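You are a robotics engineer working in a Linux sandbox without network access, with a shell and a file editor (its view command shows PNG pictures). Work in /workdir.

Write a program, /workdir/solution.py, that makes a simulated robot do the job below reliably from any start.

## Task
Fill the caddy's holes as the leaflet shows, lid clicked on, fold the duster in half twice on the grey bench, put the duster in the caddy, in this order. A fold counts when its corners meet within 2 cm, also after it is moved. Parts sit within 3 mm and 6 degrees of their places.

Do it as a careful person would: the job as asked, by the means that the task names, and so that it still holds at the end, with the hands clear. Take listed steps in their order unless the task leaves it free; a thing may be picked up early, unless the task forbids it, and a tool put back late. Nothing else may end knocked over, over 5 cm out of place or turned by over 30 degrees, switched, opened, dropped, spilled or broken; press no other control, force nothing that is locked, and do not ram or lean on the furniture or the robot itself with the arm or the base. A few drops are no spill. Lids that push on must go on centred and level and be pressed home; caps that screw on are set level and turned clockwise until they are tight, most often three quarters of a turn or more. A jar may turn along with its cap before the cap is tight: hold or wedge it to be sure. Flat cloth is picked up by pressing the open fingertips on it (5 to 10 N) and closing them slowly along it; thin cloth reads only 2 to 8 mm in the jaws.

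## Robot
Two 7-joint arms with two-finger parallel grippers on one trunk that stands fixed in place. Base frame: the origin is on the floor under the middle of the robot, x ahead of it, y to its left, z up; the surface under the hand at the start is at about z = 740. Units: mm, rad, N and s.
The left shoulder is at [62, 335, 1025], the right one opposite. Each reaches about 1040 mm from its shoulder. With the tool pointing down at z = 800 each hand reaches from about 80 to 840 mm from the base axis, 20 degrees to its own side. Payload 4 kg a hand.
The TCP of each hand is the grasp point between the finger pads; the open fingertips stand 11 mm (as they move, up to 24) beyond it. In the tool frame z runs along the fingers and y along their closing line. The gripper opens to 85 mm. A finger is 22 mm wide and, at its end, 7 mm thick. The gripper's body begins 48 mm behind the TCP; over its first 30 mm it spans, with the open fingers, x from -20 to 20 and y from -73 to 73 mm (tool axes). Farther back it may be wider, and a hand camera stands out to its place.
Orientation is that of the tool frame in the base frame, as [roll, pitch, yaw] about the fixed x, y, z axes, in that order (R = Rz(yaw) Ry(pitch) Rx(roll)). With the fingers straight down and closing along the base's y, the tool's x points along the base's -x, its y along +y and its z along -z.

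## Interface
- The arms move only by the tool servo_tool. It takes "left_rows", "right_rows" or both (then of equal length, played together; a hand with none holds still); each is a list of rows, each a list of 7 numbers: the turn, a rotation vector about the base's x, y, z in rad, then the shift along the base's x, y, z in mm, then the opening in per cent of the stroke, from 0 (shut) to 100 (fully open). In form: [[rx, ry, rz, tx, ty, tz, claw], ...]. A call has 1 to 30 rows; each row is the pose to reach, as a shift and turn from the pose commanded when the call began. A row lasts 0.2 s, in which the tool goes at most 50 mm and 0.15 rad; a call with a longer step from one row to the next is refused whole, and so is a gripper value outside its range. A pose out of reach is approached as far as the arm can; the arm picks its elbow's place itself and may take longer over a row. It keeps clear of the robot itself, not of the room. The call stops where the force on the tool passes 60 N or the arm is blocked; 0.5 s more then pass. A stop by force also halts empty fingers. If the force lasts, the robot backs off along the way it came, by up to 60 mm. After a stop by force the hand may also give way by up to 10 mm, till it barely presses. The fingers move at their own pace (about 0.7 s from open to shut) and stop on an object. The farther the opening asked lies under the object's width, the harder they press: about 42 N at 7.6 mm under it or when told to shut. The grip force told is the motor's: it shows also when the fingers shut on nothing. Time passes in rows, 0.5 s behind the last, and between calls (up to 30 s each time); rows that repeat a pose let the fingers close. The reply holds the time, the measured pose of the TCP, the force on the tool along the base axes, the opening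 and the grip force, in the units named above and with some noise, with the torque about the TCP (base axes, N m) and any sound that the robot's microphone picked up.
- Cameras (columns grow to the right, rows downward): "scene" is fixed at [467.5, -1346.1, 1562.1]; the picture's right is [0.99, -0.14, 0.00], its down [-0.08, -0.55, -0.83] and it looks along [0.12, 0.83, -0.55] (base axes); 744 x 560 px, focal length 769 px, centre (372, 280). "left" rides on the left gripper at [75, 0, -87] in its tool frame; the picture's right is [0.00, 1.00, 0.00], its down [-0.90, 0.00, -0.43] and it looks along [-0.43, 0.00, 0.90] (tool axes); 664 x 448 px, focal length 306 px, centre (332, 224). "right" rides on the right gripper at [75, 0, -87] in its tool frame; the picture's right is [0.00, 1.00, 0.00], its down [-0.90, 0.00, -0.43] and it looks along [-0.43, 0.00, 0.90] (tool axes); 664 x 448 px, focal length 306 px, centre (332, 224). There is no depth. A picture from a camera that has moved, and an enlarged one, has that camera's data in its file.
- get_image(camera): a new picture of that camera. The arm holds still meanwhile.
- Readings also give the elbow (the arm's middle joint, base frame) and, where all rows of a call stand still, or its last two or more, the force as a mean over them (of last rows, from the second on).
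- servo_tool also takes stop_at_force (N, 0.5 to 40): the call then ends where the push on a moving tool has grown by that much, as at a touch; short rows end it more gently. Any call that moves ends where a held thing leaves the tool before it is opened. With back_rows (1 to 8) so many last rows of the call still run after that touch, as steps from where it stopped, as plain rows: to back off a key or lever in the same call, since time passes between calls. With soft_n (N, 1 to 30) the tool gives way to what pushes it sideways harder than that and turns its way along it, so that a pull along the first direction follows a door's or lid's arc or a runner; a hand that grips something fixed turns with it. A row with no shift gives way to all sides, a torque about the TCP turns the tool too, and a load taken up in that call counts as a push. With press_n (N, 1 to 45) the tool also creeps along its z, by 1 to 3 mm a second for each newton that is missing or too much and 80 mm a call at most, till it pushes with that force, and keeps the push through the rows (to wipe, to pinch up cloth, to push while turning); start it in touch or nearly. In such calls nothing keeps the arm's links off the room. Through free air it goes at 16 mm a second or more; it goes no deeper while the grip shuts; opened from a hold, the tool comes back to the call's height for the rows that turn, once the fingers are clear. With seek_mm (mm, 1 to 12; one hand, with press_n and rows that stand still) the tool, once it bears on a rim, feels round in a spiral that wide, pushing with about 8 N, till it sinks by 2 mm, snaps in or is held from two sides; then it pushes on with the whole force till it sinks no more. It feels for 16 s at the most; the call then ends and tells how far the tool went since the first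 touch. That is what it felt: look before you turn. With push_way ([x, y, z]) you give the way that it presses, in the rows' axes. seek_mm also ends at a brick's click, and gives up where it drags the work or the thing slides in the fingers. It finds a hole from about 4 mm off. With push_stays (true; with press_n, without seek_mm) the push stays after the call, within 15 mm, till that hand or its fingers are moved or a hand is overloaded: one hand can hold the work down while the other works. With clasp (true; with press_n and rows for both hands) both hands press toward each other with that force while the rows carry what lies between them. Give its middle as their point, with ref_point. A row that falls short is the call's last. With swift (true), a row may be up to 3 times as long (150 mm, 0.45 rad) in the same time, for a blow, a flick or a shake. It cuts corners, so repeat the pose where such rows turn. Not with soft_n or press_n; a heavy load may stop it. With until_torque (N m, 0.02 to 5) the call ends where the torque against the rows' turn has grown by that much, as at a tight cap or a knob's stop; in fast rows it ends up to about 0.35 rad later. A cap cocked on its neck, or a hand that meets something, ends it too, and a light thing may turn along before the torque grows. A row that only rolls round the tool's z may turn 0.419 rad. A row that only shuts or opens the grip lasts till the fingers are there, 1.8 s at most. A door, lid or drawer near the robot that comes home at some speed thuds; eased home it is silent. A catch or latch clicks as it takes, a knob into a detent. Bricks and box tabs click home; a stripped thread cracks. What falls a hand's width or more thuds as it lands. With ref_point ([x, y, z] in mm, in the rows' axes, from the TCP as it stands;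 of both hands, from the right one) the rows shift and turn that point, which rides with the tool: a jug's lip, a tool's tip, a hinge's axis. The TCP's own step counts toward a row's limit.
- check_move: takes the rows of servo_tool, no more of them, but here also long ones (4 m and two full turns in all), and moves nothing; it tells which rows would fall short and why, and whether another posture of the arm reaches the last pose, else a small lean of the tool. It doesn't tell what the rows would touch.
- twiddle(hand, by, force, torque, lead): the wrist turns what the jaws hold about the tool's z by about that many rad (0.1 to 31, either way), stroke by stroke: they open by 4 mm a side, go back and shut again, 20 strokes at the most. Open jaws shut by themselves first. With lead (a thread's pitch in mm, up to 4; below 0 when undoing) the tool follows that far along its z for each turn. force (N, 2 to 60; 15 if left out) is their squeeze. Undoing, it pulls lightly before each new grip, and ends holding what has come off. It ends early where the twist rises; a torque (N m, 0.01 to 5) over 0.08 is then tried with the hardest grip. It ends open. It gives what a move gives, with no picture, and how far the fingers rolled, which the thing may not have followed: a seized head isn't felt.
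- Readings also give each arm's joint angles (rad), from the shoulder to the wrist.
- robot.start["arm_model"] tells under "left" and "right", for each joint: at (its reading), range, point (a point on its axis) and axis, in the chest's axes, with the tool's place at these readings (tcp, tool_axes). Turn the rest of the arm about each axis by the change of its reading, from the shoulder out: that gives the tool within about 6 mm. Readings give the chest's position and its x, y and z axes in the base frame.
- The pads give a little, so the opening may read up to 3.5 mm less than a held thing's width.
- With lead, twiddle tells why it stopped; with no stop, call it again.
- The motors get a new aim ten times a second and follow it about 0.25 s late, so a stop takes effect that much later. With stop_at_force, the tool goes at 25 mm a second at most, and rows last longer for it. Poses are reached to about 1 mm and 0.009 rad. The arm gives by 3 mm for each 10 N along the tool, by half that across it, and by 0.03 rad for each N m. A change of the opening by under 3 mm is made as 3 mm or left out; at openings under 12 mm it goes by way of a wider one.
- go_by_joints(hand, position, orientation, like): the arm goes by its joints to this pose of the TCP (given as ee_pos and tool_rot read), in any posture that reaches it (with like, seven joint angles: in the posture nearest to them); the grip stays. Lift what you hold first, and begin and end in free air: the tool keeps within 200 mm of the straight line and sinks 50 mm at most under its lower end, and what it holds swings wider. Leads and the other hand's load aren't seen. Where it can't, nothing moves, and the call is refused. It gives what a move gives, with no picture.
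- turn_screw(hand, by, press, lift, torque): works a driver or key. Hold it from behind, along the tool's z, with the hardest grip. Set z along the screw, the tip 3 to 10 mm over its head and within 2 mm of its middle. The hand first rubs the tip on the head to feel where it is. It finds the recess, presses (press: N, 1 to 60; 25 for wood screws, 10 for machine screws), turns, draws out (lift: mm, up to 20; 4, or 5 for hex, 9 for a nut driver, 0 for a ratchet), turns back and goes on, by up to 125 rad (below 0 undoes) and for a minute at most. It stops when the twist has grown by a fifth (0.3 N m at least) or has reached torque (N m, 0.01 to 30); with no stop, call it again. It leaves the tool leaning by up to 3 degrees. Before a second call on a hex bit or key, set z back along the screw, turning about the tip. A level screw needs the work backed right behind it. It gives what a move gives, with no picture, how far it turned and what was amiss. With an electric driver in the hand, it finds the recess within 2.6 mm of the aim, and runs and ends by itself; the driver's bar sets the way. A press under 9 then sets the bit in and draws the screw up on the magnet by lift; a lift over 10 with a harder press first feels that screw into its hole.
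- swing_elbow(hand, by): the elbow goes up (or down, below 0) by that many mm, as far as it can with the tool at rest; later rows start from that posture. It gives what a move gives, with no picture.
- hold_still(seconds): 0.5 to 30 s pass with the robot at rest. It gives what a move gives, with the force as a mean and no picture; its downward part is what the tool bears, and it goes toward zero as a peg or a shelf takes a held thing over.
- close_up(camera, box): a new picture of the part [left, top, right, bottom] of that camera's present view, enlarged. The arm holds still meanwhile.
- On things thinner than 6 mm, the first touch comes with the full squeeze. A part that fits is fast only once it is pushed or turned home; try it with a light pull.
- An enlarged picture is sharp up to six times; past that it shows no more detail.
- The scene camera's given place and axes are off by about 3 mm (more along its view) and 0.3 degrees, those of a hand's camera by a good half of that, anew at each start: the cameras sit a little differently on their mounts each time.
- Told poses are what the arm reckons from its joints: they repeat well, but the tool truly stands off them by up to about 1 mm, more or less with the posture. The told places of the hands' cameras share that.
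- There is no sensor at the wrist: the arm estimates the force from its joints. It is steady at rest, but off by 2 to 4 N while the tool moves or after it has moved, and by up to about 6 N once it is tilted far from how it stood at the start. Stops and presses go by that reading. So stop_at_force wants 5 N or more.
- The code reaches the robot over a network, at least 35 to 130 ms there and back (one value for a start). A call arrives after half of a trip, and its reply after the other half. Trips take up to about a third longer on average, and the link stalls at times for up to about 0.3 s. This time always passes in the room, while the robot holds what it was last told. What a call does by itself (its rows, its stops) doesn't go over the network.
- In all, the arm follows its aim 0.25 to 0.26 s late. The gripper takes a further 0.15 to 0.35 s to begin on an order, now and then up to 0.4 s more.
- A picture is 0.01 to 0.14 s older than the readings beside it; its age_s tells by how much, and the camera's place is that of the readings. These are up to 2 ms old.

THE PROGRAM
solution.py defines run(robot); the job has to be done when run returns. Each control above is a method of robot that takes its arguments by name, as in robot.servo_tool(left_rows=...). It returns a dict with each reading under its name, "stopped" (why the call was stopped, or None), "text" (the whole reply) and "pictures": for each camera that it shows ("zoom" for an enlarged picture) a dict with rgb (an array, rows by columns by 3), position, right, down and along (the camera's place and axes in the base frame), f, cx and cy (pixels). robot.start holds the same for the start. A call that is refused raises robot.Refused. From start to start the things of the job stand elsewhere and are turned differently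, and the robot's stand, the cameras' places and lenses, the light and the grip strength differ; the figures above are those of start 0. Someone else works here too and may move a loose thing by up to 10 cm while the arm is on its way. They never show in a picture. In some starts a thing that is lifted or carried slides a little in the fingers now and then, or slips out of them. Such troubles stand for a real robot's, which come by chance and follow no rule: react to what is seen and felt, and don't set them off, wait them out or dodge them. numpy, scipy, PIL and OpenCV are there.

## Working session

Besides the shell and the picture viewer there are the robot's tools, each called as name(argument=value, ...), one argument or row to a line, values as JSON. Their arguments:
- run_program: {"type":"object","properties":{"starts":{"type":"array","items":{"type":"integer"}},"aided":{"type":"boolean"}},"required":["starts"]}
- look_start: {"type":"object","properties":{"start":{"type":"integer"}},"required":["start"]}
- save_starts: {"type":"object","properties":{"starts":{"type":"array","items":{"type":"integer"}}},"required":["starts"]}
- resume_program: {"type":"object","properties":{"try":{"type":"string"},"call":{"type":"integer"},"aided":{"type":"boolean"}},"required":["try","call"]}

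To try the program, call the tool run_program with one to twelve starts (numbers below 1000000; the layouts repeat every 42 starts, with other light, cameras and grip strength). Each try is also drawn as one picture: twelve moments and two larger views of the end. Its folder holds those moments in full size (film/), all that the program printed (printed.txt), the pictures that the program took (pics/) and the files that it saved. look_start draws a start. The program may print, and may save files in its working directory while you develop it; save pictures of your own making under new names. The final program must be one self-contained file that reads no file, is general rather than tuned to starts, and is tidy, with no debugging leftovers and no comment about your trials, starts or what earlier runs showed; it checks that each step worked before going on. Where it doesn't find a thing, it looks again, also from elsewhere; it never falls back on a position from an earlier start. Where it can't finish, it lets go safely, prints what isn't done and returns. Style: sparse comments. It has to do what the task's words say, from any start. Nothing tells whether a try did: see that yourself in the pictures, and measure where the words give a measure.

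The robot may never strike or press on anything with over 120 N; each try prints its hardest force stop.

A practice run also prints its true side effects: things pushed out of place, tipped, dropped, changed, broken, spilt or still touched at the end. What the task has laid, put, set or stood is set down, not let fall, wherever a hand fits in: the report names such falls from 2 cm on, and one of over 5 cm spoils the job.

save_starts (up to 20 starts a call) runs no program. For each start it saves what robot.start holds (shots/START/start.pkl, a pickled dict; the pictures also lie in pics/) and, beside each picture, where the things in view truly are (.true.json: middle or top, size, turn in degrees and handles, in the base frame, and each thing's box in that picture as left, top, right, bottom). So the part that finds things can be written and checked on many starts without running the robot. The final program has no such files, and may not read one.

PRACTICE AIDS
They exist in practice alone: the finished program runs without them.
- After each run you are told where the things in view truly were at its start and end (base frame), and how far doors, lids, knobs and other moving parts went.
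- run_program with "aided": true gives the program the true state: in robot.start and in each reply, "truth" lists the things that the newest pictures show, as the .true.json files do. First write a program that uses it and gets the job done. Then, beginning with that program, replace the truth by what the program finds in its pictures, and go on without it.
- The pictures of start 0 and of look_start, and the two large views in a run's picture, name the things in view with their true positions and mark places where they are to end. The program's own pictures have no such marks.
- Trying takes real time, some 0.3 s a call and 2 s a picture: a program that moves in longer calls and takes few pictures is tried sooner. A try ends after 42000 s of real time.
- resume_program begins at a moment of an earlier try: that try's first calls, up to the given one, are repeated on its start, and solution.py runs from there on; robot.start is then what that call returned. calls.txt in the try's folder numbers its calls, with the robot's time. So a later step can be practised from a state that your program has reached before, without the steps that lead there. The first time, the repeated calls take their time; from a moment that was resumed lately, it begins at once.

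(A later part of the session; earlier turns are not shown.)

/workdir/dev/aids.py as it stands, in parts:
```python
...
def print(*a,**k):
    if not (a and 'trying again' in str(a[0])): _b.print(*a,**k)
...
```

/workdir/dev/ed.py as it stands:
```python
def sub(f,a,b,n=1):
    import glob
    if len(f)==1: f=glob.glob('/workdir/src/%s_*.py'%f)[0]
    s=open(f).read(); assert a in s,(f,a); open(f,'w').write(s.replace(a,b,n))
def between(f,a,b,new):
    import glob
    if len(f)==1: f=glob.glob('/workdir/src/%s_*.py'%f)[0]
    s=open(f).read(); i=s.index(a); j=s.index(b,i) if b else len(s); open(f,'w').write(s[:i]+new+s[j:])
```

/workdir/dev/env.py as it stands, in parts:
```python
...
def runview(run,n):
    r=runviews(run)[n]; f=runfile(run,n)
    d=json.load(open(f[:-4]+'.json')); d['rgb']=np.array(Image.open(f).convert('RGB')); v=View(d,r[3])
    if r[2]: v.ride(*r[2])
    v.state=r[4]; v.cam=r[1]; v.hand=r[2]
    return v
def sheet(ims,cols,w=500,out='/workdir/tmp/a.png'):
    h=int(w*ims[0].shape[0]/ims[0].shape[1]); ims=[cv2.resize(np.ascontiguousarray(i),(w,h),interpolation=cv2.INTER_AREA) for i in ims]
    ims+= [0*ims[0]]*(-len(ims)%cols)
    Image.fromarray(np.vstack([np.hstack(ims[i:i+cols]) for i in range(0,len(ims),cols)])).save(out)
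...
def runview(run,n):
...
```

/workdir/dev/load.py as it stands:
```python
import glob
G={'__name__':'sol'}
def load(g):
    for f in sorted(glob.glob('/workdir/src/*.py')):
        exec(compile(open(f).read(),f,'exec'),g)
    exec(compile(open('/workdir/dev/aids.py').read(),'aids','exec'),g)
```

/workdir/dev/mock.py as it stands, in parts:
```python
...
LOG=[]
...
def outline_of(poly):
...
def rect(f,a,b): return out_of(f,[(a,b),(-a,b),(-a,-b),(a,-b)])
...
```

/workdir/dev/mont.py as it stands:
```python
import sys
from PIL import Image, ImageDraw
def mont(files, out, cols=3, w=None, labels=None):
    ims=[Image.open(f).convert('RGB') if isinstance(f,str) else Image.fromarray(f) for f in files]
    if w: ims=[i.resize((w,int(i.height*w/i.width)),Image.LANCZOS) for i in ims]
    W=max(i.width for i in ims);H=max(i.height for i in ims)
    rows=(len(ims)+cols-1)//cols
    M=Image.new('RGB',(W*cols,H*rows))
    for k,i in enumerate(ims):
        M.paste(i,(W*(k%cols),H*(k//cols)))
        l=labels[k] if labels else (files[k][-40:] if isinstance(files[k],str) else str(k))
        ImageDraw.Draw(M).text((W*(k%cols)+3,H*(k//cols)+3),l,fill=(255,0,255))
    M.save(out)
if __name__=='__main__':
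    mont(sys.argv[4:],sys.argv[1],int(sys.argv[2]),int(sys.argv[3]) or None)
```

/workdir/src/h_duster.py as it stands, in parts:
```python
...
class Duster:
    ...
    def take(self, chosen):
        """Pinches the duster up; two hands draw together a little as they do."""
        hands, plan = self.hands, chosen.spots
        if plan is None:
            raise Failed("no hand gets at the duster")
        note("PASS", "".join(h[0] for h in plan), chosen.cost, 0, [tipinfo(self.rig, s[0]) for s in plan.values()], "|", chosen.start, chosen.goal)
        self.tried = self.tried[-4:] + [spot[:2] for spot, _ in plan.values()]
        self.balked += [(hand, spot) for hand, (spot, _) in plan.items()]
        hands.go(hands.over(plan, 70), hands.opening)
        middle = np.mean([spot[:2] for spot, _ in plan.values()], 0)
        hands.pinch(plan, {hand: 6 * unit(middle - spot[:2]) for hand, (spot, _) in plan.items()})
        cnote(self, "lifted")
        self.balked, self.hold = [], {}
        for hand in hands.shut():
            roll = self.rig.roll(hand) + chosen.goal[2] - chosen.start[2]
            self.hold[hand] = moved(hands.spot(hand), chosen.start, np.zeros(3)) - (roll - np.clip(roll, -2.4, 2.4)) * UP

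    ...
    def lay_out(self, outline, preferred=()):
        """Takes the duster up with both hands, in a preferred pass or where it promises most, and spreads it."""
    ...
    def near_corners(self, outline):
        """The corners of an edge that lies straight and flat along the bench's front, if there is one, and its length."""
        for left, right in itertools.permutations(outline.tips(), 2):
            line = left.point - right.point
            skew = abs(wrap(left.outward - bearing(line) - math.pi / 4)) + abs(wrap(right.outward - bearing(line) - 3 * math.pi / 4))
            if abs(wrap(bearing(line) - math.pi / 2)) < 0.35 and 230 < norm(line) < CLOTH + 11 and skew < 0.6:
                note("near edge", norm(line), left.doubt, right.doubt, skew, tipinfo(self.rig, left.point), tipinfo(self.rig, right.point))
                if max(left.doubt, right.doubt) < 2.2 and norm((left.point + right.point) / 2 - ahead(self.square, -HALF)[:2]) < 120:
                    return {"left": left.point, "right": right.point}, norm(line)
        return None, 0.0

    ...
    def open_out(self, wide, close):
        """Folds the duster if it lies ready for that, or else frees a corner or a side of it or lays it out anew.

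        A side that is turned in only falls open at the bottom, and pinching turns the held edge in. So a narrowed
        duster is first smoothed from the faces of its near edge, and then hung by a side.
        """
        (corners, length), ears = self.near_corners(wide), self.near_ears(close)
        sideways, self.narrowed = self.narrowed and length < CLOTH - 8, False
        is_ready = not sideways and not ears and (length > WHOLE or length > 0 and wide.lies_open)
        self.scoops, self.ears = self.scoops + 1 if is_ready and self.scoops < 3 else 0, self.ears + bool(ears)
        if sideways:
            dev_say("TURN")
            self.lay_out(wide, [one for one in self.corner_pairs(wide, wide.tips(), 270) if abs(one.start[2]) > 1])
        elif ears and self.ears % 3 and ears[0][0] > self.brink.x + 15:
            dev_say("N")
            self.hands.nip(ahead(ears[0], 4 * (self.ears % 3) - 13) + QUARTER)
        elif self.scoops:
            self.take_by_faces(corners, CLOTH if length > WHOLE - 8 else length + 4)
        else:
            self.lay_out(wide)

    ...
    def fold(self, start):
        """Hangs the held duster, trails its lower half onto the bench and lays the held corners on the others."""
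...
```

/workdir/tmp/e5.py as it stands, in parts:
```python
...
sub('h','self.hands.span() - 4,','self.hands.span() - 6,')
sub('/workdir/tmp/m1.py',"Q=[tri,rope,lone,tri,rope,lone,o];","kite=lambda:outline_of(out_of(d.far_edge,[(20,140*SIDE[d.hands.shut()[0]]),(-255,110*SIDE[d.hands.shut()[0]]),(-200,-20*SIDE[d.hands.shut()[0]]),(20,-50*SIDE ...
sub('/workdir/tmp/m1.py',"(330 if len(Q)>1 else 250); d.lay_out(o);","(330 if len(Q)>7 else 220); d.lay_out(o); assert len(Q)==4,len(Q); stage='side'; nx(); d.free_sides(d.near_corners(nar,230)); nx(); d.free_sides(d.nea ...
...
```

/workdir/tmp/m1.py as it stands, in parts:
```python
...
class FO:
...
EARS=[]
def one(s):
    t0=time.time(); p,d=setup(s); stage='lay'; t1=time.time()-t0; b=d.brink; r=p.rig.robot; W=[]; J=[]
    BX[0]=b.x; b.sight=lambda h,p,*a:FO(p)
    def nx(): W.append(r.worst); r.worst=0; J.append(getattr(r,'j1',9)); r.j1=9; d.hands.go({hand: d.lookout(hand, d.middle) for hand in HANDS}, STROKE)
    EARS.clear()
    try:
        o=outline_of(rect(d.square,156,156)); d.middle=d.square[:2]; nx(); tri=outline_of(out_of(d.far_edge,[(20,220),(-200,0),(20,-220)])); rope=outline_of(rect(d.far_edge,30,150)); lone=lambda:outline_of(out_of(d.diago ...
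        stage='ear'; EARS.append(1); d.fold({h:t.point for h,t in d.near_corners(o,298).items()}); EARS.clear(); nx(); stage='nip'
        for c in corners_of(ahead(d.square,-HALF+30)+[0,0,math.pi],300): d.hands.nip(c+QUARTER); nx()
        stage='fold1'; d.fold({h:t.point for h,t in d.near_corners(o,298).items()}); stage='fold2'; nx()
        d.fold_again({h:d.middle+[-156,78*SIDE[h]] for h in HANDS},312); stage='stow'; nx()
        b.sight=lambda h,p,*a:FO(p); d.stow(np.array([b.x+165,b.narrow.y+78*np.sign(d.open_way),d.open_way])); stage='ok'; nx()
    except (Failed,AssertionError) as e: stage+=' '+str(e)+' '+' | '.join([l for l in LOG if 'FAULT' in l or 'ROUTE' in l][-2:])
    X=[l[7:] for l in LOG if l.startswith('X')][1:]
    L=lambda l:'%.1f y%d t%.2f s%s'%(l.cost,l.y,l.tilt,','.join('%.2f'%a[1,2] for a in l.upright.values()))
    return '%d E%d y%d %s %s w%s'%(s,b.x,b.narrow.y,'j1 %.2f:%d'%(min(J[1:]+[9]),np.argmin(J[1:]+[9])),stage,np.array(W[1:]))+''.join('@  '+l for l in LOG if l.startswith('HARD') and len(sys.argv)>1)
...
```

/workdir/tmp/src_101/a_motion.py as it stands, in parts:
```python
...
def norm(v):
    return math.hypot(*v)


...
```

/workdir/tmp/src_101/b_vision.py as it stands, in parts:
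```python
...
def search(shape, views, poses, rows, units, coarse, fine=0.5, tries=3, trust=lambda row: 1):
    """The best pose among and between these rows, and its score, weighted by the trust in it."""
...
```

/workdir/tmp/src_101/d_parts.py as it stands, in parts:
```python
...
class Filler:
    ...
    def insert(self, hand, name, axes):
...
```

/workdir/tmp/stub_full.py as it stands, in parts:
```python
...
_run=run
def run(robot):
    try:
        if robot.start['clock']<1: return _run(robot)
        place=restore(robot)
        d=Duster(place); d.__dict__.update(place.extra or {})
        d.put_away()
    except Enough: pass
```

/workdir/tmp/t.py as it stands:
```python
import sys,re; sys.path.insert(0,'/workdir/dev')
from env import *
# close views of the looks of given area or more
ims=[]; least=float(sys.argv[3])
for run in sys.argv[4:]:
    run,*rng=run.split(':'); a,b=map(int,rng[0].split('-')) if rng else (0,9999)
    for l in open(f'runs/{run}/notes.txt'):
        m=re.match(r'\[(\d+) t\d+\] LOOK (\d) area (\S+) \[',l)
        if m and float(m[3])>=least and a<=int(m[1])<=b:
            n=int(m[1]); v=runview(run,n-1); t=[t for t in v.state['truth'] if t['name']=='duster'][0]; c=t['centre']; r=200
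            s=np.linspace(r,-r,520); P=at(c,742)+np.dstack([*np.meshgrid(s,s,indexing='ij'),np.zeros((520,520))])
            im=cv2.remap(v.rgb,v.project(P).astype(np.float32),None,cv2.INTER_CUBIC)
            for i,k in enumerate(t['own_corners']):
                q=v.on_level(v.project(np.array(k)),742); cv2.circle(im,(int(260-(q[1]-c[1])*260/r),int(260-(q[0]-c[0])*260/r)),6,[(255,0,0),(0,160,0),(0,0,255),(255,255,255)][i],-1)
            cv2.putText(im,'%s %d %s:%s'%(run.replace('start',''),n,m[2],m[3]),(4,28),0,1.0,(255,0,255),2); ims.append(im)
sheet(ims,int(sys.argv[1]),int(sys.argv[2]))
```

```bash
cd /workdir && python3 - <<'E'
import sys,re; sys.path.insert(0,'dev')
from ed import *
sub('h','230 < norm(line) < CLOTH + 11','255 < norm(line) < CLOTH + 11')
s=open('tmp/m1.py').read()
a=s.index("Q=[rope"); b=s.index("        for c in corners_of")
s=s[:a]+"""Q=[rope,lone,kite,nar,o]; env.Outline=lambda *a:Q.pop(0)() if callable(Q[0]) else Q.pop(0); d.hands.stretch=lambda m:(330 if len(Q)>3 else 260); d.lay_out(o); assert len(Q)==1,len(Q); stage='narrow'; nx(); d.open_out(nar,nar); assert d.narrowed; nx(); stage='turn'; tall=outline_of(rect(d.square+[20,0,0],156,137)); n0=len(LOG); d.open_out(tall,tall); assert not Q,len(Q); TP=[l.split('|')[1][:22]+l[7:13] for l in LOG[n0:] if l.startswith('PASS')]; nx()
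        stage='ear'; EARS.append(1); d.open_out(o,o); EARS.clear(); nx(); stage='nip'
"""+s[b:]
s=s.replace("d.fold({h:t.point for h,t in d.near_corners(o,298).items()})","d.open_out(o,o); assert d.folds").replace("135,135","137,137").replace("stage='ok'","stage='ok %s'%TP")
open('tmp/m1.py','w').write(s)
E
time python3 tmp/m1.py
```

```text
0 E415 y0 j1 0.12:8 ok [' [621. 98. -1.6] [ 5.70 '] w[1.1 1.1 1.1 1. 0.9 0.1 0.8 1.2 0.3]
1 E215 y0 j1 -0.01:8 ok [' [466. 158. -1.6] [ 4.96 '] w[0.5 1. 0.2 1. 0.1 0. 1. 1.3 0.2]
2 E465 y0 j1 0.12:8 ok [' [671. -98. 1.6] [ 6.08 '] w[1.2 0.7 1.2 0.7 0.6 0.4 1. 1.1 0.8]
3 E215 y0 j1 -0.01:8 ok [' [466. 118. -1.6] [ 4.97 '] w[0.7 1. 0.4 0.9 0. 0. 1. 1.3 0.4]
4 E365 y0 j1 0.12:8 ok [' [571. 98. -1.6] [ 5.54 '] w[0.7 0.8 0.7 0.8 0.6 0. 0.7 1.2 0.7]
5 E315 y0 j1 0.11:2 ok [' [521. 98. -1.6] [ 5.09 '] w[0.5 0.6 0.7 0.6 0.4 0. 1.2 1.2 0.5]
6 E315 y0 j1 0.11:2 ok [' [521. 98. -1.6] [ 5.09 '] w[0.5 0.6 0.7 0.6 0.4 0. 1.2 1.2 0.5]
7 E265 y0 j1 0.09:8 ok [' [471. 98. -1.6] [ 4.97 '] w[0.5 0.9 0.5 0.9 0. 0. 1.1 1.3 0. ]
8 E415 y0 j1 0.12:8 ok [' [621. 98. -1.6] [ 5.70 '] w[1.1 1.1 1.1 1. 0.9 0.1 0.8 1.2 0.6]
9 E215 y0 j1 -0.01:8 ok [' [466. 138. -1.6] [ 4.97 '] w[0.6 1. 0.4 1. 0. 0. 1. 1.3 0.3]
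10 E315 y0 j1 0.11:2 ok [' [521. -98. 1.6] [ 5.09 '] w[0.5 0.6 0.7 0.6 0.4 0. 1.2 1.2 0.5]
11 E415 y0 j1 0.12:8 ok [' [621. 118. -1.6] [ 5.67 '] w[1.2 1.2 1.1 1.1 0.9 0.1 0.8 1.2 0.9]
12 E265 y0 j1 0.03:8 ok [' [471. 98. -1.6] [ 4.97 '] w[0.5 0.9 0.5 0.9 0. 0. 1.1 1.3 0.6]
13 E365 y0 j1 0.12:8 ok [' [571. 98. -1.6] [ 5.54 '] w[0.7 0.8 0.7 0.8 0.6 0. 0.7 1.2 0.2]
14 E415 y0 j1 0.12:8 ok [' [621. 158. -1.6] [ 5.63 '] w[1.4 0.8 1. 0.8 0.6 0. 0.8 1.2 0.3]
15 E465 y0 j1 0.12:8 ok [' [671. 118. -1.6] [ 6.04 '] w[1.1 0.8 0.8 1.3 1.1 0.4 1. 1.1 0.4]
16 E315 y0 j1 0.11:2 ok [' [521. 98. -1.6] [ 5.09 '] w[0.5 0.6 0.7 0.6 0.4 0. 1.2 1.2 0.3]
17 E315 y0 j1 0.09:0 turn the right hand did not reach its place ROUTE fault right 1 30.38 [389.2 138. 829.1] [-0.8 0.3 -0.3 1.9 0.1 1. 0.4] | ROUTE fault right 2 33.60 [389.2 138. 829.1] [ 0. 0.2 -0. 1.6 -0. 1.4 -0. ] w[0.5 0.8]
18 E215 y0 j1 -0.01:8 ok [' [466. 98. -1.6] [ 4.97 '] w[0.5 1. 0.6 0.9 0. 0. 1. 1.3 0.2]
19 E265 y0 j1 0.09:8 ok [' [471. 98. -1.6] [ 4.97 '] w[0.5 0.9 0.5 0.9 0. 0. 1.1 1.3 0.4]
20 E365 y40 j1 0.10:0 ok [' [571. 198. -1.6] [ 5.32 '] w[1.1 1. 0.9 1. 0.8 0. 1.1 1.2 0.7]
21 E315 y0 j1 0.11:2 ok [' [521. 98. -1.6] [ 5.09 '] w[0.5 0.6 0.7 0.6 0.4 0. 1.2 1.2 0.3]
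22 E365 y40 j1 0.10:0 ok [' [571. 198. -1.6] [ 5.32 '] w[1.1 1. 0.9 1. 0.8 0. 1.1 1.2 0.4]
23 E315 y0 j1 0.11:2 ok [' [521. 98. -1.6] [ 5.09 '] w[0.5 0.6 0.7 0.6 0.4 0. 1.2 1.2 0.9]
24 E365 y100 j1 0.10:0 ok [' [571. 142. -1.6] [ 5.56 '] w[1. 0.9 0.8 0.9 0.7 0. 0.9 1.3 0.5]
25 E415 y0 j1 0.12:8 ok [' [621. 98. -1.6] [ 5.70 '] w[1.1 1.1 1.1 1. 0.9 0.1 0.8 1.2 0.6]
26 E365 y0 j1 0.04:2 ok [' [571. -98. 1.6] [ 5.54 '] w[0.7 1. 0.9 0.8 0.6 0. 0.7 1.2 0.7]
27 E315 y0 j1 0.11:2 ok [' [521. -98. 1.6] [ 5.09 '] w[0.5 0.6 0.7 0.6 0.4 0. 1.2 1.2 0. ]
28 E365 y0 j1 0.12:8 ok [' [571. 98. -1.6] [ 5.54 '] w[0.7 0.8 0.7 0.8 0.6 0. 0.7 1.2 0.4]
29 E265 y0 j1 0.09:8 ok [' [471. 98. -1.6] [ 4.97 '] w[0.5 0.9 0.5 0.9 0. 0. 1.1 1.3 0.4]
30 E365 y0 j1 0.12:8 ok [' [571. 98. -1.6] [ 5.54 '] w[0.7 0.8 0.7 0.8 0.6 0. 0.7 1.2 0.9]
31 E265 y60 j1 0.00:1 ok [' [471. 198. -1.6] [ 4.95 '] w[0.6 0.9 0.4 0.9 0.3 0.1 1.2 1.3 0. ]
32 E265 y0 j1 0.09:8 ok [' [471. 98. -1.6] [ 4.97 '] w[0.5 0.9 0.5 0.9 0. 0. 1.1 1.3 0.7]
33 E465 y0 j1 0.12:8 ok [' [671. 98. -1.6] [ 6.06 '] w[1.2 0.7 1.3 0.7 0.6 0.4 1. 1.1 0.6]
34 E315 y0 j1 0.06:4 ok [' [521. -98. 1.6] [ 5.14 '] w[0.5 0.6 0.6 0.6 0. 0. 1.2 1.2 0.5]
35 E415 y0 j1 0.12:8 ok [' [621. 98. -1.6] [ 5.70 '] w[0.9 0.9 1.1 0.9 0.7 0.1 0.8 1.2 0.5]
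36 E315 y-60 j1 0.09:0 ok [' [ 521. -218. 1.6 5.07 '] w[0.7 0.8 0.7 0.7 0.6 0.3 0.7 1.3 0.5]
37 E315 y0 j1 0.11:2 ok [' [521. 98. -1.6] [ 5.09 '] w[0.5 0.6 0.7 0.6 0.4 0. 1.2 1.2 0.5]
38 E315 y0 j1 0.09:0 turn the right hand did not reach its place ROUTE fault right 1 31.52 [389.2 118. 829.1] [-0.8 0.3 -0.3 1.9 0.1 1. 0.4] | ROUTE fault right 2 33.34 [389.2 118. 829.1] [ 0. 0.2 -0. 1.6 -0. 1.4 -0. ] w[0.5 0.7]
39 E215 y0 j1 -0.01:8 ok [' [466. 98. -1.6] [ 4.97 '] w[0.5 1. 0.6 0.9 0. 0. 1. 1.3 0.6]
40 E365 y0 j1 0.09:0 ok [' [571. 138. -1.6] [ 5.51 '] w[0.7 1.3 1.1 1.2 1. 0. 0.7 1.2 0.4]
41 E365 y0 j1 0.12:8 ok [' [571. 98. -1.6] [ 5.54 '] w[0.7 0.8 0.7 0.8 0.6 0. 0.7 1.2 0.4]
real	1m35.569s
user	3m5.272s
sys	0m0.062s
```

```bash
cd /workdir && python3 - <<'E'
import sys,re; sys.path.insert(0,'dev')
from ed import *
sub('h','sideways, self.narrowed = self.narrowed and length < CLOTH - 8, False','sideways = self.narrowed and length < CLOTH - 8 and self.setbacks < 3')
sub('h','self.balked, self.hold = [], {}','self.balked, self.hold, self.narrowed = [], {}, False')
E
cat tmp/head.py; grep -h CHECKPOINT runs/095_start105/notes.txt | head -3;  grep -h CHECKPOINT runs/095_start26/notes.txt | head -4; sed 's/^def run(robot):/DEV_LIMIT=500\ndef run(robot):/' tmp/stub_full.py > solution.py
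```

```text
import os; os.environ['OPENBLAS_NUM_THREADS']='1'
import sys; sys.path.insert(0,'/workdir/dev')
import load; load.load(globals())
def run(robot):
    place=restore(robot); d=Duster(place); d.__dict__.update(place.extra); h,rig,b=d.hands,d.rig,d.brink
    rig._sv=View(__import__('pickle').load(open('/workdir/shots/%d/start.pkl'%(startno()%42),'rb'))['pictures']['scene'])
    def P(tag): print(tag,rig.width('left'),rig.width('right'),str(corners(rig).astype(int).tolist()).replace(' ',''))
    def Z(p,r=110): zoom_scene(rig,p,r)
    def rel(hand): k=(corners(rig)-h.tip(hand))@rig.axes(hand); return str(k[np.linalg.norm(k,axis=1)<70].round().astype(int).tolist()).replace(' ','')
    e=expno()
[127 t193] CHECKPOINT filled
[132 t198] CHECKPOINT f0_1
[225 t395] CHECKPOINT f0_2
[128 t210] CHECKPOINT filled
[133 t216] CHECKPOINT f0_1
[210 t382] CHECKPOINT f0_2
[235 t436] CHECKPOINT f0_3
```

resume_program(
  try="095_start105",
  call=225,
  aided=true,
)

```text
start 105: the program ran to its end; ended at 398 s after 5 calls; force stops 0; side effects: none; picture: runs/102_start105/film.png
truly, at the start (base frame, mm): wooden caddy middle [560.0, -427.0, 757.0], turned -147.0 degrees; blue polish can middle [440.0, 120.0, 761.0], turned -165.0 degrees; white lime stick middle [455.0, -145.0, 768.0], turned 70.0 degrees; red rouge bar middle [416.0, -15.0, 771.0], turned 55.0 degrees; dabbing brush middle [384.0, -122.0, 781.0], turned -94.0 degrees; can lid middle [436.0, 245.0, 745.0], turned -158.0 degrees; duster middle [651.0, 142.0, 760.0], its own corners [[682.0, 243.0, 741.0], [663.0, 145.0, 741.0], [612.0, 3.0, 741.0], [648.0, 116.0, 756.0]], 19% lying open; grey bench top [675.0, -180.0, 740.0], turned -90.0 degrees; caddy top [583.0, -462.0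, 746.0], turned -147.0 degrees; leaflet middle [883.0, -241.0, 873.0], turned -98.0 degrees
truly, at the end (base frame, mm): wooden caddy middle [560.0, -427.0, 757.0], turned -147.0 degrees; blue polish can middle [560.0, -292.0, 767.0], turned 139.0 degrees; white lime stick middle [506.0, -329.0, 774.0], turned 73.0 degrees; red rouge bar middle [463.0, -356.0, 777.0], turned 34.0 degrees; dabbing brush middle [423.0, -382.0, 787.0], turned -90.0 degrees; can lid middle [560.0, -292.0, 786.0], turned -177.0 degrees; duster middle [539.0, 9.0, 742.0], its own corners [[604.0, -142.0, 741.0], [601.0, 87.0, 751.0], [399.0, 107.0, 741.0], [392.0, -128.0, 741.0]], 71% lying open; grey bench top [675.0, -180.0, 740.0], turned -90.0 degrees; caddy top [583.0, -462.0, 746.0], turned -147.0 degrees
0:0.70
```

```bash
cd /workdir && sed 's/^def run(robot):/DEV_LIMIT=600\ndef run(robot):/' tmp/stub_full.py > solution.py
```

```text
(no output)
```

resume_program(
  try="095_start105",
  call=225,
  aided=true,
)

```text
start 105: the program ran to its end; ended at 770 s after 170 calls; force stops 0; side effects: none; picture: runs/103_start105/film.png
truly, at the start (base frame, mm): wooden caddy middle [560.0, -427.0, 757.0], turned -147.0 degrees; blue polish can middle [440.0, 120.0, 761.0], turned -165.0 degrees; white lime stick middle [455.0, -145.0, 768.0], turned 70.0 degrees; red rouge bar middle [416.0, -15.0, 771.0], turned 55.0 degrees; dabbing brush middle [384.0, -122.0, 781.0], turned -94.0 degrees; can lid middle [436.0, 245.0, 745.0], turned -158.0 degrees; duster middle [651.0, 142.0, 760.0], its own corners [[682.0, 243.0, 741.0], [663.0, 145.0, 741.0], [612.0, 3.0, 741.0], [648.0, 116.0, 756.0]], 19% lying open; grey bench top [675.0, -180.0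, 740.0], turned -90.0 degrees; caddy top [583.0, -462.0, 746.0], turned -147.0 degrees; leaflet middle [883.0, -241.0, 873.0], turned -98.0 degrees
truly, at the end (base frame, mm): wooden caddy middle [560.0, -427.0, 757.0], turned -147.0 degrees; blue polish can middle [560.0, -292.0, 767.0], turned 139.0 degrees; white lime stick middle [506.0, -329.0, 774.0], turned 73.0 degrees; red rouge bar middle [463.0, -356.0, 777.0], turned 34.0 degrees; dabbing brush middle [423.0, -382.0, 787.0], turned -90.0 degrees; can lid middle [560.0, -292.0, 786.0], turned -177.0 degrees; duster middle [591.0, -452.0, 748.0], its own corners [[608.0, -352.0, 747.0], [604.0, -356.0, 748.0], [602.0, -352.0, 749.0], [609.0, -359.0, 753.0]], 27% lying open; grey bench top [675.0, -180.0, 740.0], turned -90.0 degrees; caddy top [583.0, -462.0, 746.0], turned -147.0 degrees; leaflet middle [883.0, -241.0, 873.0], turned -98.0 degrees
0:0.70 NARROW 0:0.88 TURN C 0.88 0:0.89 1:6 (6) (6) 2:11 (14) 3:10 (13)
```

```bash
cd /workdir; for s in 211 234 243 241; do echo == $s; grep -E "\] (near |scooped|high|X fold|hang |trailed|far|HELD|NEAT [123]|TROUBLE|drawn)" runs/097_start$s/notes.txt | grep -v "near edge" | sed 's/sides.*//' | cut -c1-170; done
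```

```text
== 211
[341 t660] drawn [[363, -88, 749], [405, 204, 742], [204, 213, 737], [205, -94, 734]] 
[344 t662] near 216.27 [201.3 193.4] [201.3 -75.5]
[350 t671] drawn [[363, -88, 749], [405, 204, 742], [203, 214, 736], [205, -97, 735]] 
[353 t672] near 216.27 [200.3 193. ] [201.3 -78.5]
[356 t685] scooped [2.5, 1.5]
[357 t688] high [[223, -91, 761], [246, 200, 742], [247, 211, 907], [248, -90, 913]] 
[357 t688] X fold [426.7  97.    1.3] 1
[358 t695] hang [[590, 113, 784], [299, 190, 798], [292, 186, 1087], [582, 109, 1095]] 
[359 t700] trailed [[567, 64, 741], [266, 93, 749], [234, -29, 879], [533, -105, 889]] 
[361 t700] far [565.3  63.4] [266.6  98.5] 300.79
[364 t704] HELD [277.3  78.4 751.9] [550.2  46.7 750.9] [[567, 65, 741], [267, 94, 750], [260, 82, 761], [569, 46, 767]] 
[372 t721] NEAT 1 [307.9 163.7] 0.87 True gap 16.52
[434 t857] drawn [[380, -94, 749], [358, 171, 741], [208, 215, 745], [206, -96, 736]] 
[437 t858] near 215.39 [211.3 201.9] [203.4 -78.1]
[443 t868] drawn [[379, -94, 749], [352, 172, 741], [199, 210, 745], [205, -97, 735]] 
[446 t869] near 215.39 [203.  196.7] [202.4 -79. ]
[449 t890] scooped [2.9, 1.5]
[450 t894] high [[228, -105, 755], [213, 167, 759], [247, 207, 918], [247, -84, 896]] 
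[450 t894] X fold [425.8  97.    1.3] 1
[451 t900] hang [[614, 119, 792], [324, 212, 782], [293, 185, 1096], [580, 114, 1078]] 
[452 t906] trailed [[577, 55, 741], [280, 129, 741], [234, -29, 890], [525, -104, 871]] 
[454 t906] far [574.3  54.6] [281.5 128.3] 301.89
[457 t910] HELD [288.6 106.4 751.2] [556.7  39.7 751.6] [[579, 50, 741], [278, 129, 741], [275, 115, 768], [565, 38, 753]] 
[465 t926] NEAT 1 [328.6 154.3] 0.93 True gap 16.58
[482 t970] drawn [[509, 90, 741], [198, 54, 737], [204, 83, 740], [499, 92, 756]] 
[485 t972] near 215.39 [199.4  65.7] [205.5 -40.8]
[488 t985] scooped [1.5, 2.1]
[489 t989] high [[377, 67, 741], [213, -70, 843], [247, 69, 908], [366, 68, 756]] 
[491 t989] far [400.5 -63.3] [378.3  65.1]
[494 t993] HELD [352.   49.3 758.5] [373.6 -57.5 759.2] [[376, 67, 741], [310, -62, 761], [359, 66, 770], [365, 70, 756]] 
[503 t1020] NEAT 2 [161.9 179.8] 0.88 True gap 145.40
== 234
[222 t406] drawn [[349, 393, 736], [587, 340, 759], [558, 98, 742], [352, 87, 739]] 
[225 t408] near 363.00 [346.3 388.5] [350.  102.1]
[228 t419] scooped [1.5, 1.5]
[229 t423] high [[395, 380, 912], [456, 329, 758], [422, 89, 742], [395, 84, 908]] 
[229 t423] X fold [573.4 197.    1.3] 1
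[230 t429] hang [[460, 283, 1085], [471, 260, 782], [760, 232, 801], [727, 205, 1093]] 
[231 t434] trailed [[405, 65, 886], [470, 176, 741], [725, 149, 751], [681, -8, 890]] 
[233 t434] far [729.2 152.8] [439.7 201.4] 293.60
[255 t477] drawn [[670, 394, 741], [353, 399, 741], [354, 87, 731], [661, 81, 741]] 
[258 t479] near 363.38 [352.4 382.4] [346.4 106.1]
[261 t490] scooped [1.5, 1.5]
[262 t493] high [[532, 393, 741], [395, 387, 912], [395, 76, 891], [538, 84, 741]] 
[262 t493] X fold [573.8 197.    1.3] 1
[263 t500] hang [[454, 290, 780], [455, 285, 1091], [744, 208, 1089], [757, 215, 801]] 
[264 t505] trailed [[420, 230, 741], [399, 67, 891], [694, -9, 877], [721, 157, 741]] 
[266 t505] far [719.5 155.7] [418.8 227.2] 309.15
[269 t509] HELD [430.9 204.8 751.1] [698.5 141.4 753.4] [[417, 222, 740], [434, 210, 770], [724, 134, 767], [726, 163, 741]] 
[276 t522] NEAT 1 [326.2 167.4] 0.92 True gap 32.77
[323 t614] drawn [[350, 86, 741], [524, 119, 741], [557, 408, 752], [352, 396, 741]] 
[326 t616] near 363.00 [350.  380.4] [350.9 101.4]
[329 t632] scooped [1.5, 1.5]
[330 t635] high [[394, 86, 910], [381, 114, 742], [424, 404, 753], [395, 393, 908]] 
[330 t635] X fold [573.4 197.    1.3] 1
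[331 t642] hang [[726, 204, 1095], [735, 255, 788], [434, 301, 785], [447, 287, 1089]] 
[332 t647] trailed [[680, -6, 889], [706, 170, 741], [408, 236, 741], [390, 69, 890]] 
[334 t647] far [704.5 167.4] [407.7 235.1] 304.41
[337 t651] HELD [416.  213.3 751.1] [687.8 152.  754.7] [[695, 148, 773], [709, 172, 741], [412, 256, 742], [411, 220, 769]] 
[344 t664] NEAT 1 [326.9 139.3] 0.94 True gap 71.72
== 243
[31 t53] TROUBLE the lid is not where it was
[363 t727] drawn [[579, 137, 744], [681, -148, 742], [451, -157, 736], [452, 159, 741]] 
[366 t729] near 465.72 [450.7 142.2] [ 446.7 -135.9]
[369 t741] scooped [1.6, 1.6]
[370 t745] high [[469, 136, 785], [552, -146, 742], [497, -158, 905], [496, 154, 907]] 
[370 t745] X fold [676.2 157.    1.3] 1
[371 t752] hang [[559, 258, 766], [843, 156, 777], [833, 163, 1096], [541, 248, 1082]] 
[372 t757] trailed [[535, 207, 741], [818, 89, 741], [785, -48, 888], [486, 30, 883]] 
[374 t757] far [823.7 107.3] [535.4 204.5] 304.22
[377 t762] HELD [541.7 182.2 751. ] [805.1  92.9 756.8] [[535, 209, 741], [819, 90, 740], [817, 85, 774], [528, 190, 761]] 
[384 t775] NEAT 1 [322.7 156.1] 0.91 True gap 26.08
[421 t848] drawn [[453, 159, 741], [453, -153, 747], [613, -158, 741], [611, 156, 741]] 
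[424 t850] near 465.47 [451.5 141.5] [ 454.5 -139. ]
[427 t861] scooped [1.6, 1.6]
[428 t865] high [[497, 157, 909], [497, -152, 909], [489, -159, 741], [486, 157, 741]] 
[428 t865] X fold [675.9 157.    1.3] 1
[429 t872] hang [[538, 250, 1084], [825, 164, 1094], [866, 168, 794], [569, 248, 767]] 
[430 t878] trailed [[483, 30, 885], [778, -48, 891], [836, 116, 741], [534, 200, 741]] 
[432 t878] far [835.4 116.4] [534.5 197.5] 311.69
[435 t882] HELD [544.4 175.2 750.5] [815.4 103.2 756.4] [[530, 183, 763], [816, 97, 775], [840, 115, 741], [534, 195, 741]] 
[442 t896] NEAT 1 [317.6 158.4] 0.98 True gap 12.45
[459 t944] drawn [[450, 79, 741], [760, 88, 750], [766, 83, 741], [452, 77, 740]] 
[462 t946] near 465.47 [449.5  61.4] [449.5 -37.2]
[465 t957] scooped [1.9, 1.9]
[466 t961] high [[496, 68, 908], [625, 76, 749], [631, 72, 741], [496, 65, 906]] 
[468 t961] far [635.3 -81.3] [629.2  73.5]
[471 t964] HELD [603.4  57.3 761.1] [608.8 -41.4 760.4] [[605, 76, 775], [631, 75, 741], [635, 71, 741], [604, 73, 774]] 
[480 t991] NEAT 2 [159. 162.] 0.97 True gap 8.54
[493 t1019] drawn [[439, 0, 741], [443, -6, 741], [444, 0, 740], [442, -6, 745]] 
[499 t1041] scooped [4.3]
[500 t1041] HELD [385.6 510.1 939.6] [466.6  -2.  756.7] [[456, 0, 776], [458, -5, 770], [460, 1, 765], [457, -5, 775]] 
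[501 t1045] hang [[573, 0, 1032], [573, -5, 1026], [573, 1, 1021], [574, -5, 1030]] 
[514 t1074] NEAT 3 [157.4 160.9] 0.96 True gap 11.22
== 241
[207 t358] drawn [[490, 261, 744], [492, -44, 750], [254, -57, 746], [251, 251, 740]] 
[210 t360] near 266.88 [249.9 234.9] [255.1 -43.8]
[213 t371] scooped [1.8, 1.8]
[214 t375] high [[366, 259, 744], [359, -45, 750], [297, -50, 915], [298, 254, 909]] 
[214 t375] X fold [477.3 157.    1.3] 1
[215 t381] hang [[355, 256, 776], [646, 176, 787], [627, 165, 1098], [337, 248, 1081]] 
[216 t386] trailed [[314, 194, 741], [613, 123, 741], [580, -44, 893], [279, 31, 876]] 
[218 t386] far [613.2 121.8] [315.8 194.6] 306.14
[221 t391] HELD [324.6 173.4 752.2] [595.9 106.3 750.6] [[315, 196, 746], [614, 134, 741], [602, 107, 773], [305, 179, 757]] 
[229 t407] NEAT 1 [319.5 162.5] 0.93 True gap 29.07
[246 t449] drawn [[258, 137, 741], [568, 127, 741], [560, 154, 741], [248, 133, 740]] 
[249 t451] near 266.62 [249.9 116.9] [252.6  20. ]
[252 t463] scooped [2.1, 2.1]
[253 t466] high [[297, 128, 900], [437, 124, 741], [427, 150, 741], [298, 123, 911]] 
[255 t466] far [451.3  -7.6] [428.5 147.4]
[258 t470] HELD [406.  132.3 759.9] [423.2  34.6 757.7] [[409, 151, 765], [437, 124, 741], [429, 150, 741], [415, 147, 773]] 
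[267 t496] NEAT 2 [162.5 166.7] 0.92 True gap 37.82
[280 t525] drawn [[249, 47, 742], [258, 85, 741], [244, 61, 737], [241, 62, 740]] 
[286 t541] scooped [2.4]
[287 t541] HELD [385.4 509.7 939.3] [270.4  63.3 755.9] [[262, 47, 772], [247, 82, 738], [261, 62, 772], [258, 62, 777]] 
[288 t545] hang [[377, 47, 1029], [290, -3, 754], [376, 62, 1029], [377, 62, 1035]] 
[301 t570] NEAT 3 [158.8 188.3] 0.90 True gap 105.09
```

```bash
cd /workdir && python3 tmp/t.py 6 260 0.3 097_start211:372-372 097_start211:465-465 097_start234:276-276 097_start234:344-344 097_start243:384-384 097_start241:229-229 && python3 - <<'E'
import sys; sys.path.insert(0,'dev')
from env import *
top=np.array(Image.open('tmp/a.png'))
C=[(211,364),(211,457),(234,269),(234,337),(243,377),(241,221)]
ims=[runview('097_start%d'%s,n+k).rgb for k in (-1,0) for s,n in C]
sheet(ims,6,260); b=np.array(Image.open('tmp/a.png')); Image.fromarray(np.vstack([top,b])).save('tmp/a.png')
for s,n in C:
    for l in open('runs/097_start%d/trace.txt'%s):
        if int(l.split()[0]) in (n-2,n+1):
            import re; print(s,re.sub(r'J\[[^]]*\]|\{.*\}|F\[[^]]*\]','',l).strip()[24:260])
E
```

```text
211 _tool  l [279.8  84.5 775.6] hd-7 lean[ -6. -14.] w1.5   r [552.5  49.5 775.2] hd173 lean[-5. -7.] w1.5    C[[567, 65, 741], [267, 94, 750], [259, 82, 761], [568, 47, 767]]
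211 _tool  l [289.4 118.9 856. ] hd-6 lean[ -6. -14.] w25.6   r [562.1  83.8 855.5] hd173 lean[-5. -7.] w25.6    C[[567, 66, 741], [266, 95, 744], [270, 111, 745], [560, 65, 753]]
211 _tool  l [290.3 113.5 774.7] hd-14 lean[ -4. -17.] w2.1   r [556.6  45.3 775.6] hd166 lean[  0. -13.] w1.5    C[[579, 50, 741], [278, 129, 741], [274, 116, 768], [565, 38, 753]]
211 _tool  l [300.1 148.5 855. ] hd-14 lean[ -4. -17.] w26.0   r [565.5  80.2 855.6] hd166 lean[  0. -13.] w25.6    C[[580, 54, 741], [278, 129, 741], [288, 142, 741], [573, 55, 756]]
234 _tool  l [432.8 211.9 774.6] hd-13 lean[ -4. -17.] w1.5   r [688.6 139.8 775.9] hd167 lean[24.  4.] w1.5    C[[417, 222, 740], [434, 210, 770], [724, 134, 767], [726, 163, 741]]
234 _tool  l [441.4 246.3 854.5] hd-13 lean[ -4. -17.] w26.4   r [697.7 174.4 856.7] hd167 lean[23.  4.] w25.5    C[[418, 224, 741], [437, 243, 741], [730, 200, 746], [725, 168, 741]]
234 _tool  l [417.8 220.2 774.6] hd-13 lean[ -4. -16.] w1.5   r [678.2 150.2 777.3] hd167 lean[23.  4.] w1.5    C[[696, 148, 773], [709, 172, 741], [412, 256, 743], [412, 220, 769]]
234 _tool  l [427.2 255.2 855.2] hd-13 lean[ -4. -16.] w25.5   r [686.5 185.  856.7] hd167 lean[23.  4.] w25.5    C[[701, 132, 742], [708, 175, 741], [412, 256, 741], [398, 188, 759]]
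243 _tool  l [543.4 189.2 774.5] hd-19 lean[ -4. -17.] w1.6   r [790.8  90.4 776.7] hd161 lean[36.  6.] w1.6    C[[535, 209, 741], [819, 90, 740], [817, 85, 774], [528, 190, 761]]
243 _tool  l [552.4 224.3 855.2] hd-19 lean[ -4. -16.] w25.7   r [799.3 125.6 855.9] hd161 lean[36.  6.] w25.7    C[[534, 209, 741], [819, 90, 741], [833, 112, 741], [536, 202, 742]]
241 tool  l [326.5 180.4 775.7] hd-14 lean[ -5. -17.] w1.8   r [591.8 108.8 774.7] hd166 lean[10. -6.] w1.8    C[[315, 196, 746], [614, 134, 741], [602, 107, 773], [305, 179, 757]]
241 tool  l [335.5 215.8 855.8] hd-14 lean[ -4. -17.] w25.5   r [599.9 144.8 854.3] hd166 lean[ 9. -6.] w26.2    C[[314, 196, 741], [614, 135, 741], [612, 164, 741], [305, 194, 741]]
```

View /workdir/tmp/a.png

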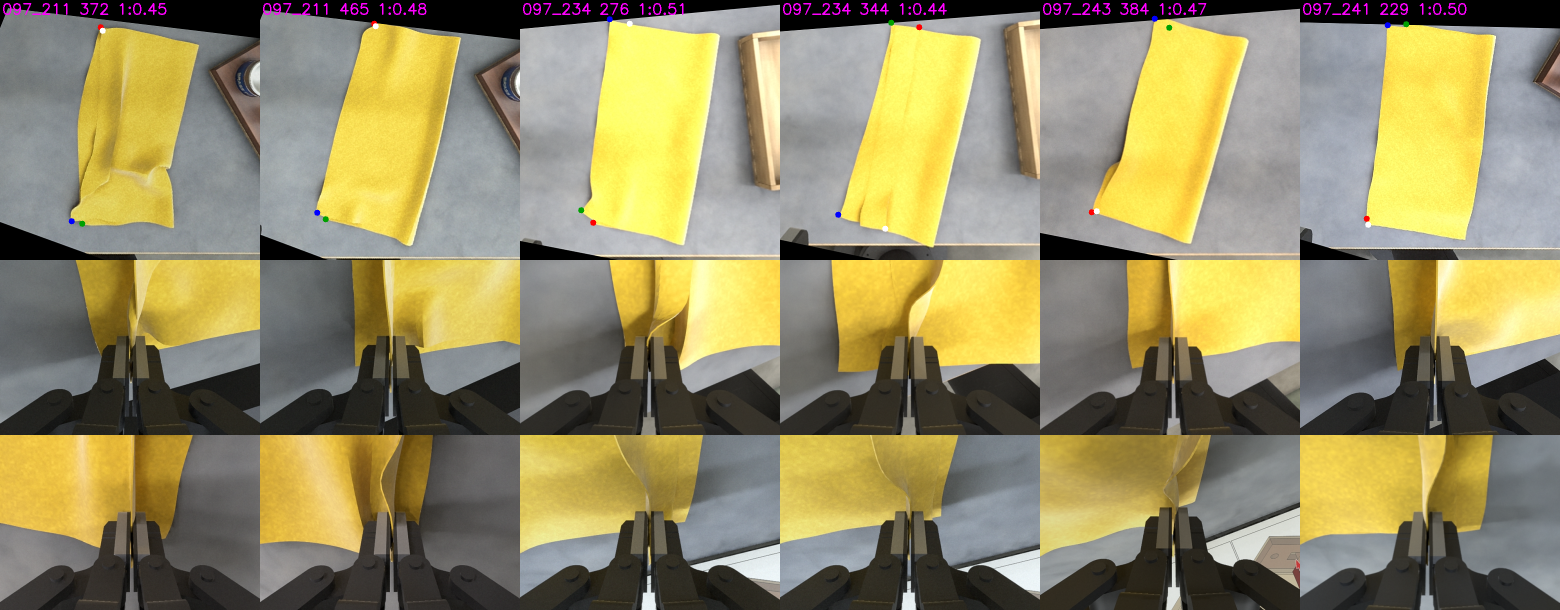

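```bash
cd /workdir && cat > tmp/f1.py <<'E'
import sys,re,glob,json,math,numpy as np
R=[]
for f in sorted(glob.glob('runs/%s_*/notes.txt'%sys.argv[1])):
    run=f.split('/')[1]; T={int(l.split()[0]):l for l in open(f.replace('notes','trace'))}; yaw=None
    for l in open(f):
        if m:=re.search(r'X fold \[(.*)\] (\S+)',l): yaw=float(m[1].split()[2]); flip=m[2]
        if 'NEAT' in l: yaw=None
        if yaw is not None and (m:=re.match(r'\[(\d+) t\d+\] HELD \[(.*?)\] \[(.*?)\] (\[\[.*\]\])',l)):
            n=int(m[1]); K=np.array(json.loads(m[4])); t=T[n+1]; K2=np.array(json.loads(re.search(r'C(\[\[.*\]\])',t)[1])); fw=np.array([math.cos(yaw),math.sin(yaw)])
            L=[np.array(x.split(),float) for x in re.findall(r'lean\[(.*?)\]',t)]
            for h,tip,ln in zip('lr',(m[2],m[3]),L):
                tip=np.array(tip.split(),float); i=np.argsort(np.linalg.norm(K[:,:2]-tip[:2],axis=1))[:2]; lo,hi=i[np.argsort(K[i,2])]
                R.append((ln@fw,'%s %s lean %d/%d tipz %d flap %d over %d side %d z %d'%(run[1:].replace('start',''),h,ln@fw,ln@[fw[1],-fw[0]],tip[2]-740,K[hi,2]-tip[2],(K2[hi]-K2[lo])[:2]@fw,(K2[hi]-K2[lo])[:2]@[fw[1],-fw[0]],K2[hi,2]-740)))
print('\n'.join(' | '.join(r[1] for r in sorted(R)[i:i+2]) for i in range(0,len(R),2)))
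E
python3 tmp/f1.py '09[4-7]'
```

```text
94_25 l lean -17/0 tipz 11 flap 8 over 10 side 2 z 4 | 94_100 r lean -17/0 tipz 10 flap 18 over -1 side -2 z 13
94_101 l lean -17/0 tipz 11 flap 5 over 0 side -7 z 15 | 94_105 r lean -17/0 tipz 11 flap 10 over -4 side 0 z 5
94_31 l lean -17/0 tipz 11 flap 15 over 4 side 11 z 1 | 94_32 r lean -17/0 tipz 11 flap 18 over 1 side 0 z 5
94_32 r lean -17/0 tipz 11 flap 8 over 0 side -1 z 5 | 94_34 r lean -17/0 tipz 11 flap 12 over -4 side 0 z 1
95_100 r lean -17/0 tipz 11 flap 8 over -9 side -4 z 2 | 95_3 r lean -17/0 tipz 11 flap 9 over -4 side 0 z 10
95_31 l lean -17/0 tipz 11 flap 16 over -10 side 13 z 22 | 95_32 r lean -17/0 tipz 11 flap 10 over -2 side 0 z 4
95_33 l lean -17/0 tipz 12 flap 22 over 20 side 41 z 1 | 96_100 r lean -17/0 tipz 11 flap 11 over 2 side 2 z 1
96_105 r lean -17/0 tipz 11 flap 11 over -2 side 0 z 2 | 96_33 l lean -17/0 tipz 11 flap 9 over 3 side -6 z 2
96_36 r lean -17/0 tipz 12 flap 2 over 0 side 9 z 14 | 97_211 l lean -17/0 tipz 11 flap 16 over 15 side 6 z 1
97_231 r lean -17/0 tipz 11 flap 11 over -5 side -1 z 2 | 97_234 l lean -17/0 tipz 11 flap 18 over 23 side 13 z 1
97_241 l lean -17/0 tipz 12 flap 4 over -4 side -8 z 1 | 94_108 l lean -16/0 tipz 11 flap 18 over -5 side 5 z 5
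94_25 l lean -16/0 tipz 11 flap 11 over -5 side -4 z 1 | 94_34 r lean -16/0 tipz 12 flap 10 over -7 side 0 z 8
95_101 l lean -16/0 tipz 11 flap 18 over 2 side 10 z 1 | 95_105 r lean -16/0 tipz 11 flap 9 over 0 side -1 z 7
95_25 l lean -16/0 tipz 11 flap 18 over 7 side 3 z 2 | 95_34 r lean -16/0 tipz 10 flap 14 over -3 side 2 z 7
97_213 r lean -16/0 tipz 11 flap 12 over 0 side 1 z 3 | 97_234 l lean -16/0 tipz 11 flap 17 over -69 side 4 z 19
97_243 l lean -16/0 tipz 10 flap 12 over 3 side 0 z 2 | 97_243 l lean -16/0 tipz 11 flap 10 over -6 side 3 z 2
97_211 l lean -15/-2 tipz 11 flap 9 over 16 side 0 z 5 | 95_3 l lean -12/-3 tipz 10 flap -4 over 7 side 4 z 2
97_211 r lean -12/3 tipz 11 flap 1 over 0 side -7 z 16 | 97_213 l lean -12/-3 tipz 10 flap 15 over -7 side 0 z 2
94_32 l lean -8/-7 tipz 11 flap 16 over 3 side 0 z 1 | 95_32 l lean -8/-7 tipz 10 flap 16 over -1 side -3 z 1
97_211 r lean -8/-2 tipz 10 flap 16 over -2 side -6 z 13 | 94_32 l lean -8/-8 tipz 12 flap -9 over -1 side -7 z 3
94_34 l lean -4/-11 tipz 11 flap 15 over 3 side -4 z 2 | 95_100 l lean -4/-11 tipz 11 flap 15 over -2 side 0 z 2
95_34 l lean -4/-11 tipz 11 flap 12 over -4 side 1 z 2 | 96_105 l lean -4/-11 tipz 11 flap 11 over -8 side -4 z 18
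94_34 l lean -3/-12 tipz 11 flap 11 over -6 side -2 z 11 | 95_31 r lean -3/10 tipz 11 flap 15 over 1 side -8 z 3
97_241 r lean -3/10 tipz 10 flap 22 over 27 side -9 z 1 | 94_101 r lean 0/15 tipz 11 flap 22 over -7 side 3 z 17
96_100 l lean 0/-15 tipz 10 flap 14 over -4 side -5 z 1 | 94_100 l lean 0/-15 tipz 12 flap 11 over -6 side -7 z 1
94_105 l lean 0/-15 tipz 11 flap 15 over 1 side -2 z 2 | 95_101 r lean 0/15 tipz 11 flap 20 over 0 side -6 z 2
95_105 l lean 0/-15 tipz 10 flap 24 over 3 side 1 z 1 | 97_231 l lean 0/-15 tipz 11 flap 12 over -2 side -1 z 3
96_36 l lean 0/-14 tipz 10 flap 17 over 7 side 1 z 1 | 94_31 r lean 1/14 tipz 11 flap 15 over -5 side 6 z 12
94_108 r lean 9/29 tipz 14 flap 21 over 3 side 1 z 2 | 97_234 r lean 10/21 tipz 13 flap 13 over 32 side -3 z 6
97_234 r lean 10/21 tipz 14 flap 18 over -43 side 4 z 2 | 95_25 r lean 12/26 tipz 13 flap 19 over -2 side 1 z 11
94_25 r lean 12/27 tipz 14 flap 19 over 17 side -4 z 18 | 94_25 r lean 12/27 tipz 15 flap 17 over 1 side 5 z 9
97_243 r lean 15/33 tipz 16 flap 17 over 24 side 7 z 1 | 97_243 r lean 19/36 tipz 16 flap 18 over 5 side -6 z 10
95_33 r lean 19/37 tipz 17 flap 23 over -36 side 3 z 7 | 96_33 r lean 19/37 tipz 15 flap 17 over 3 side -2 z 9
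```

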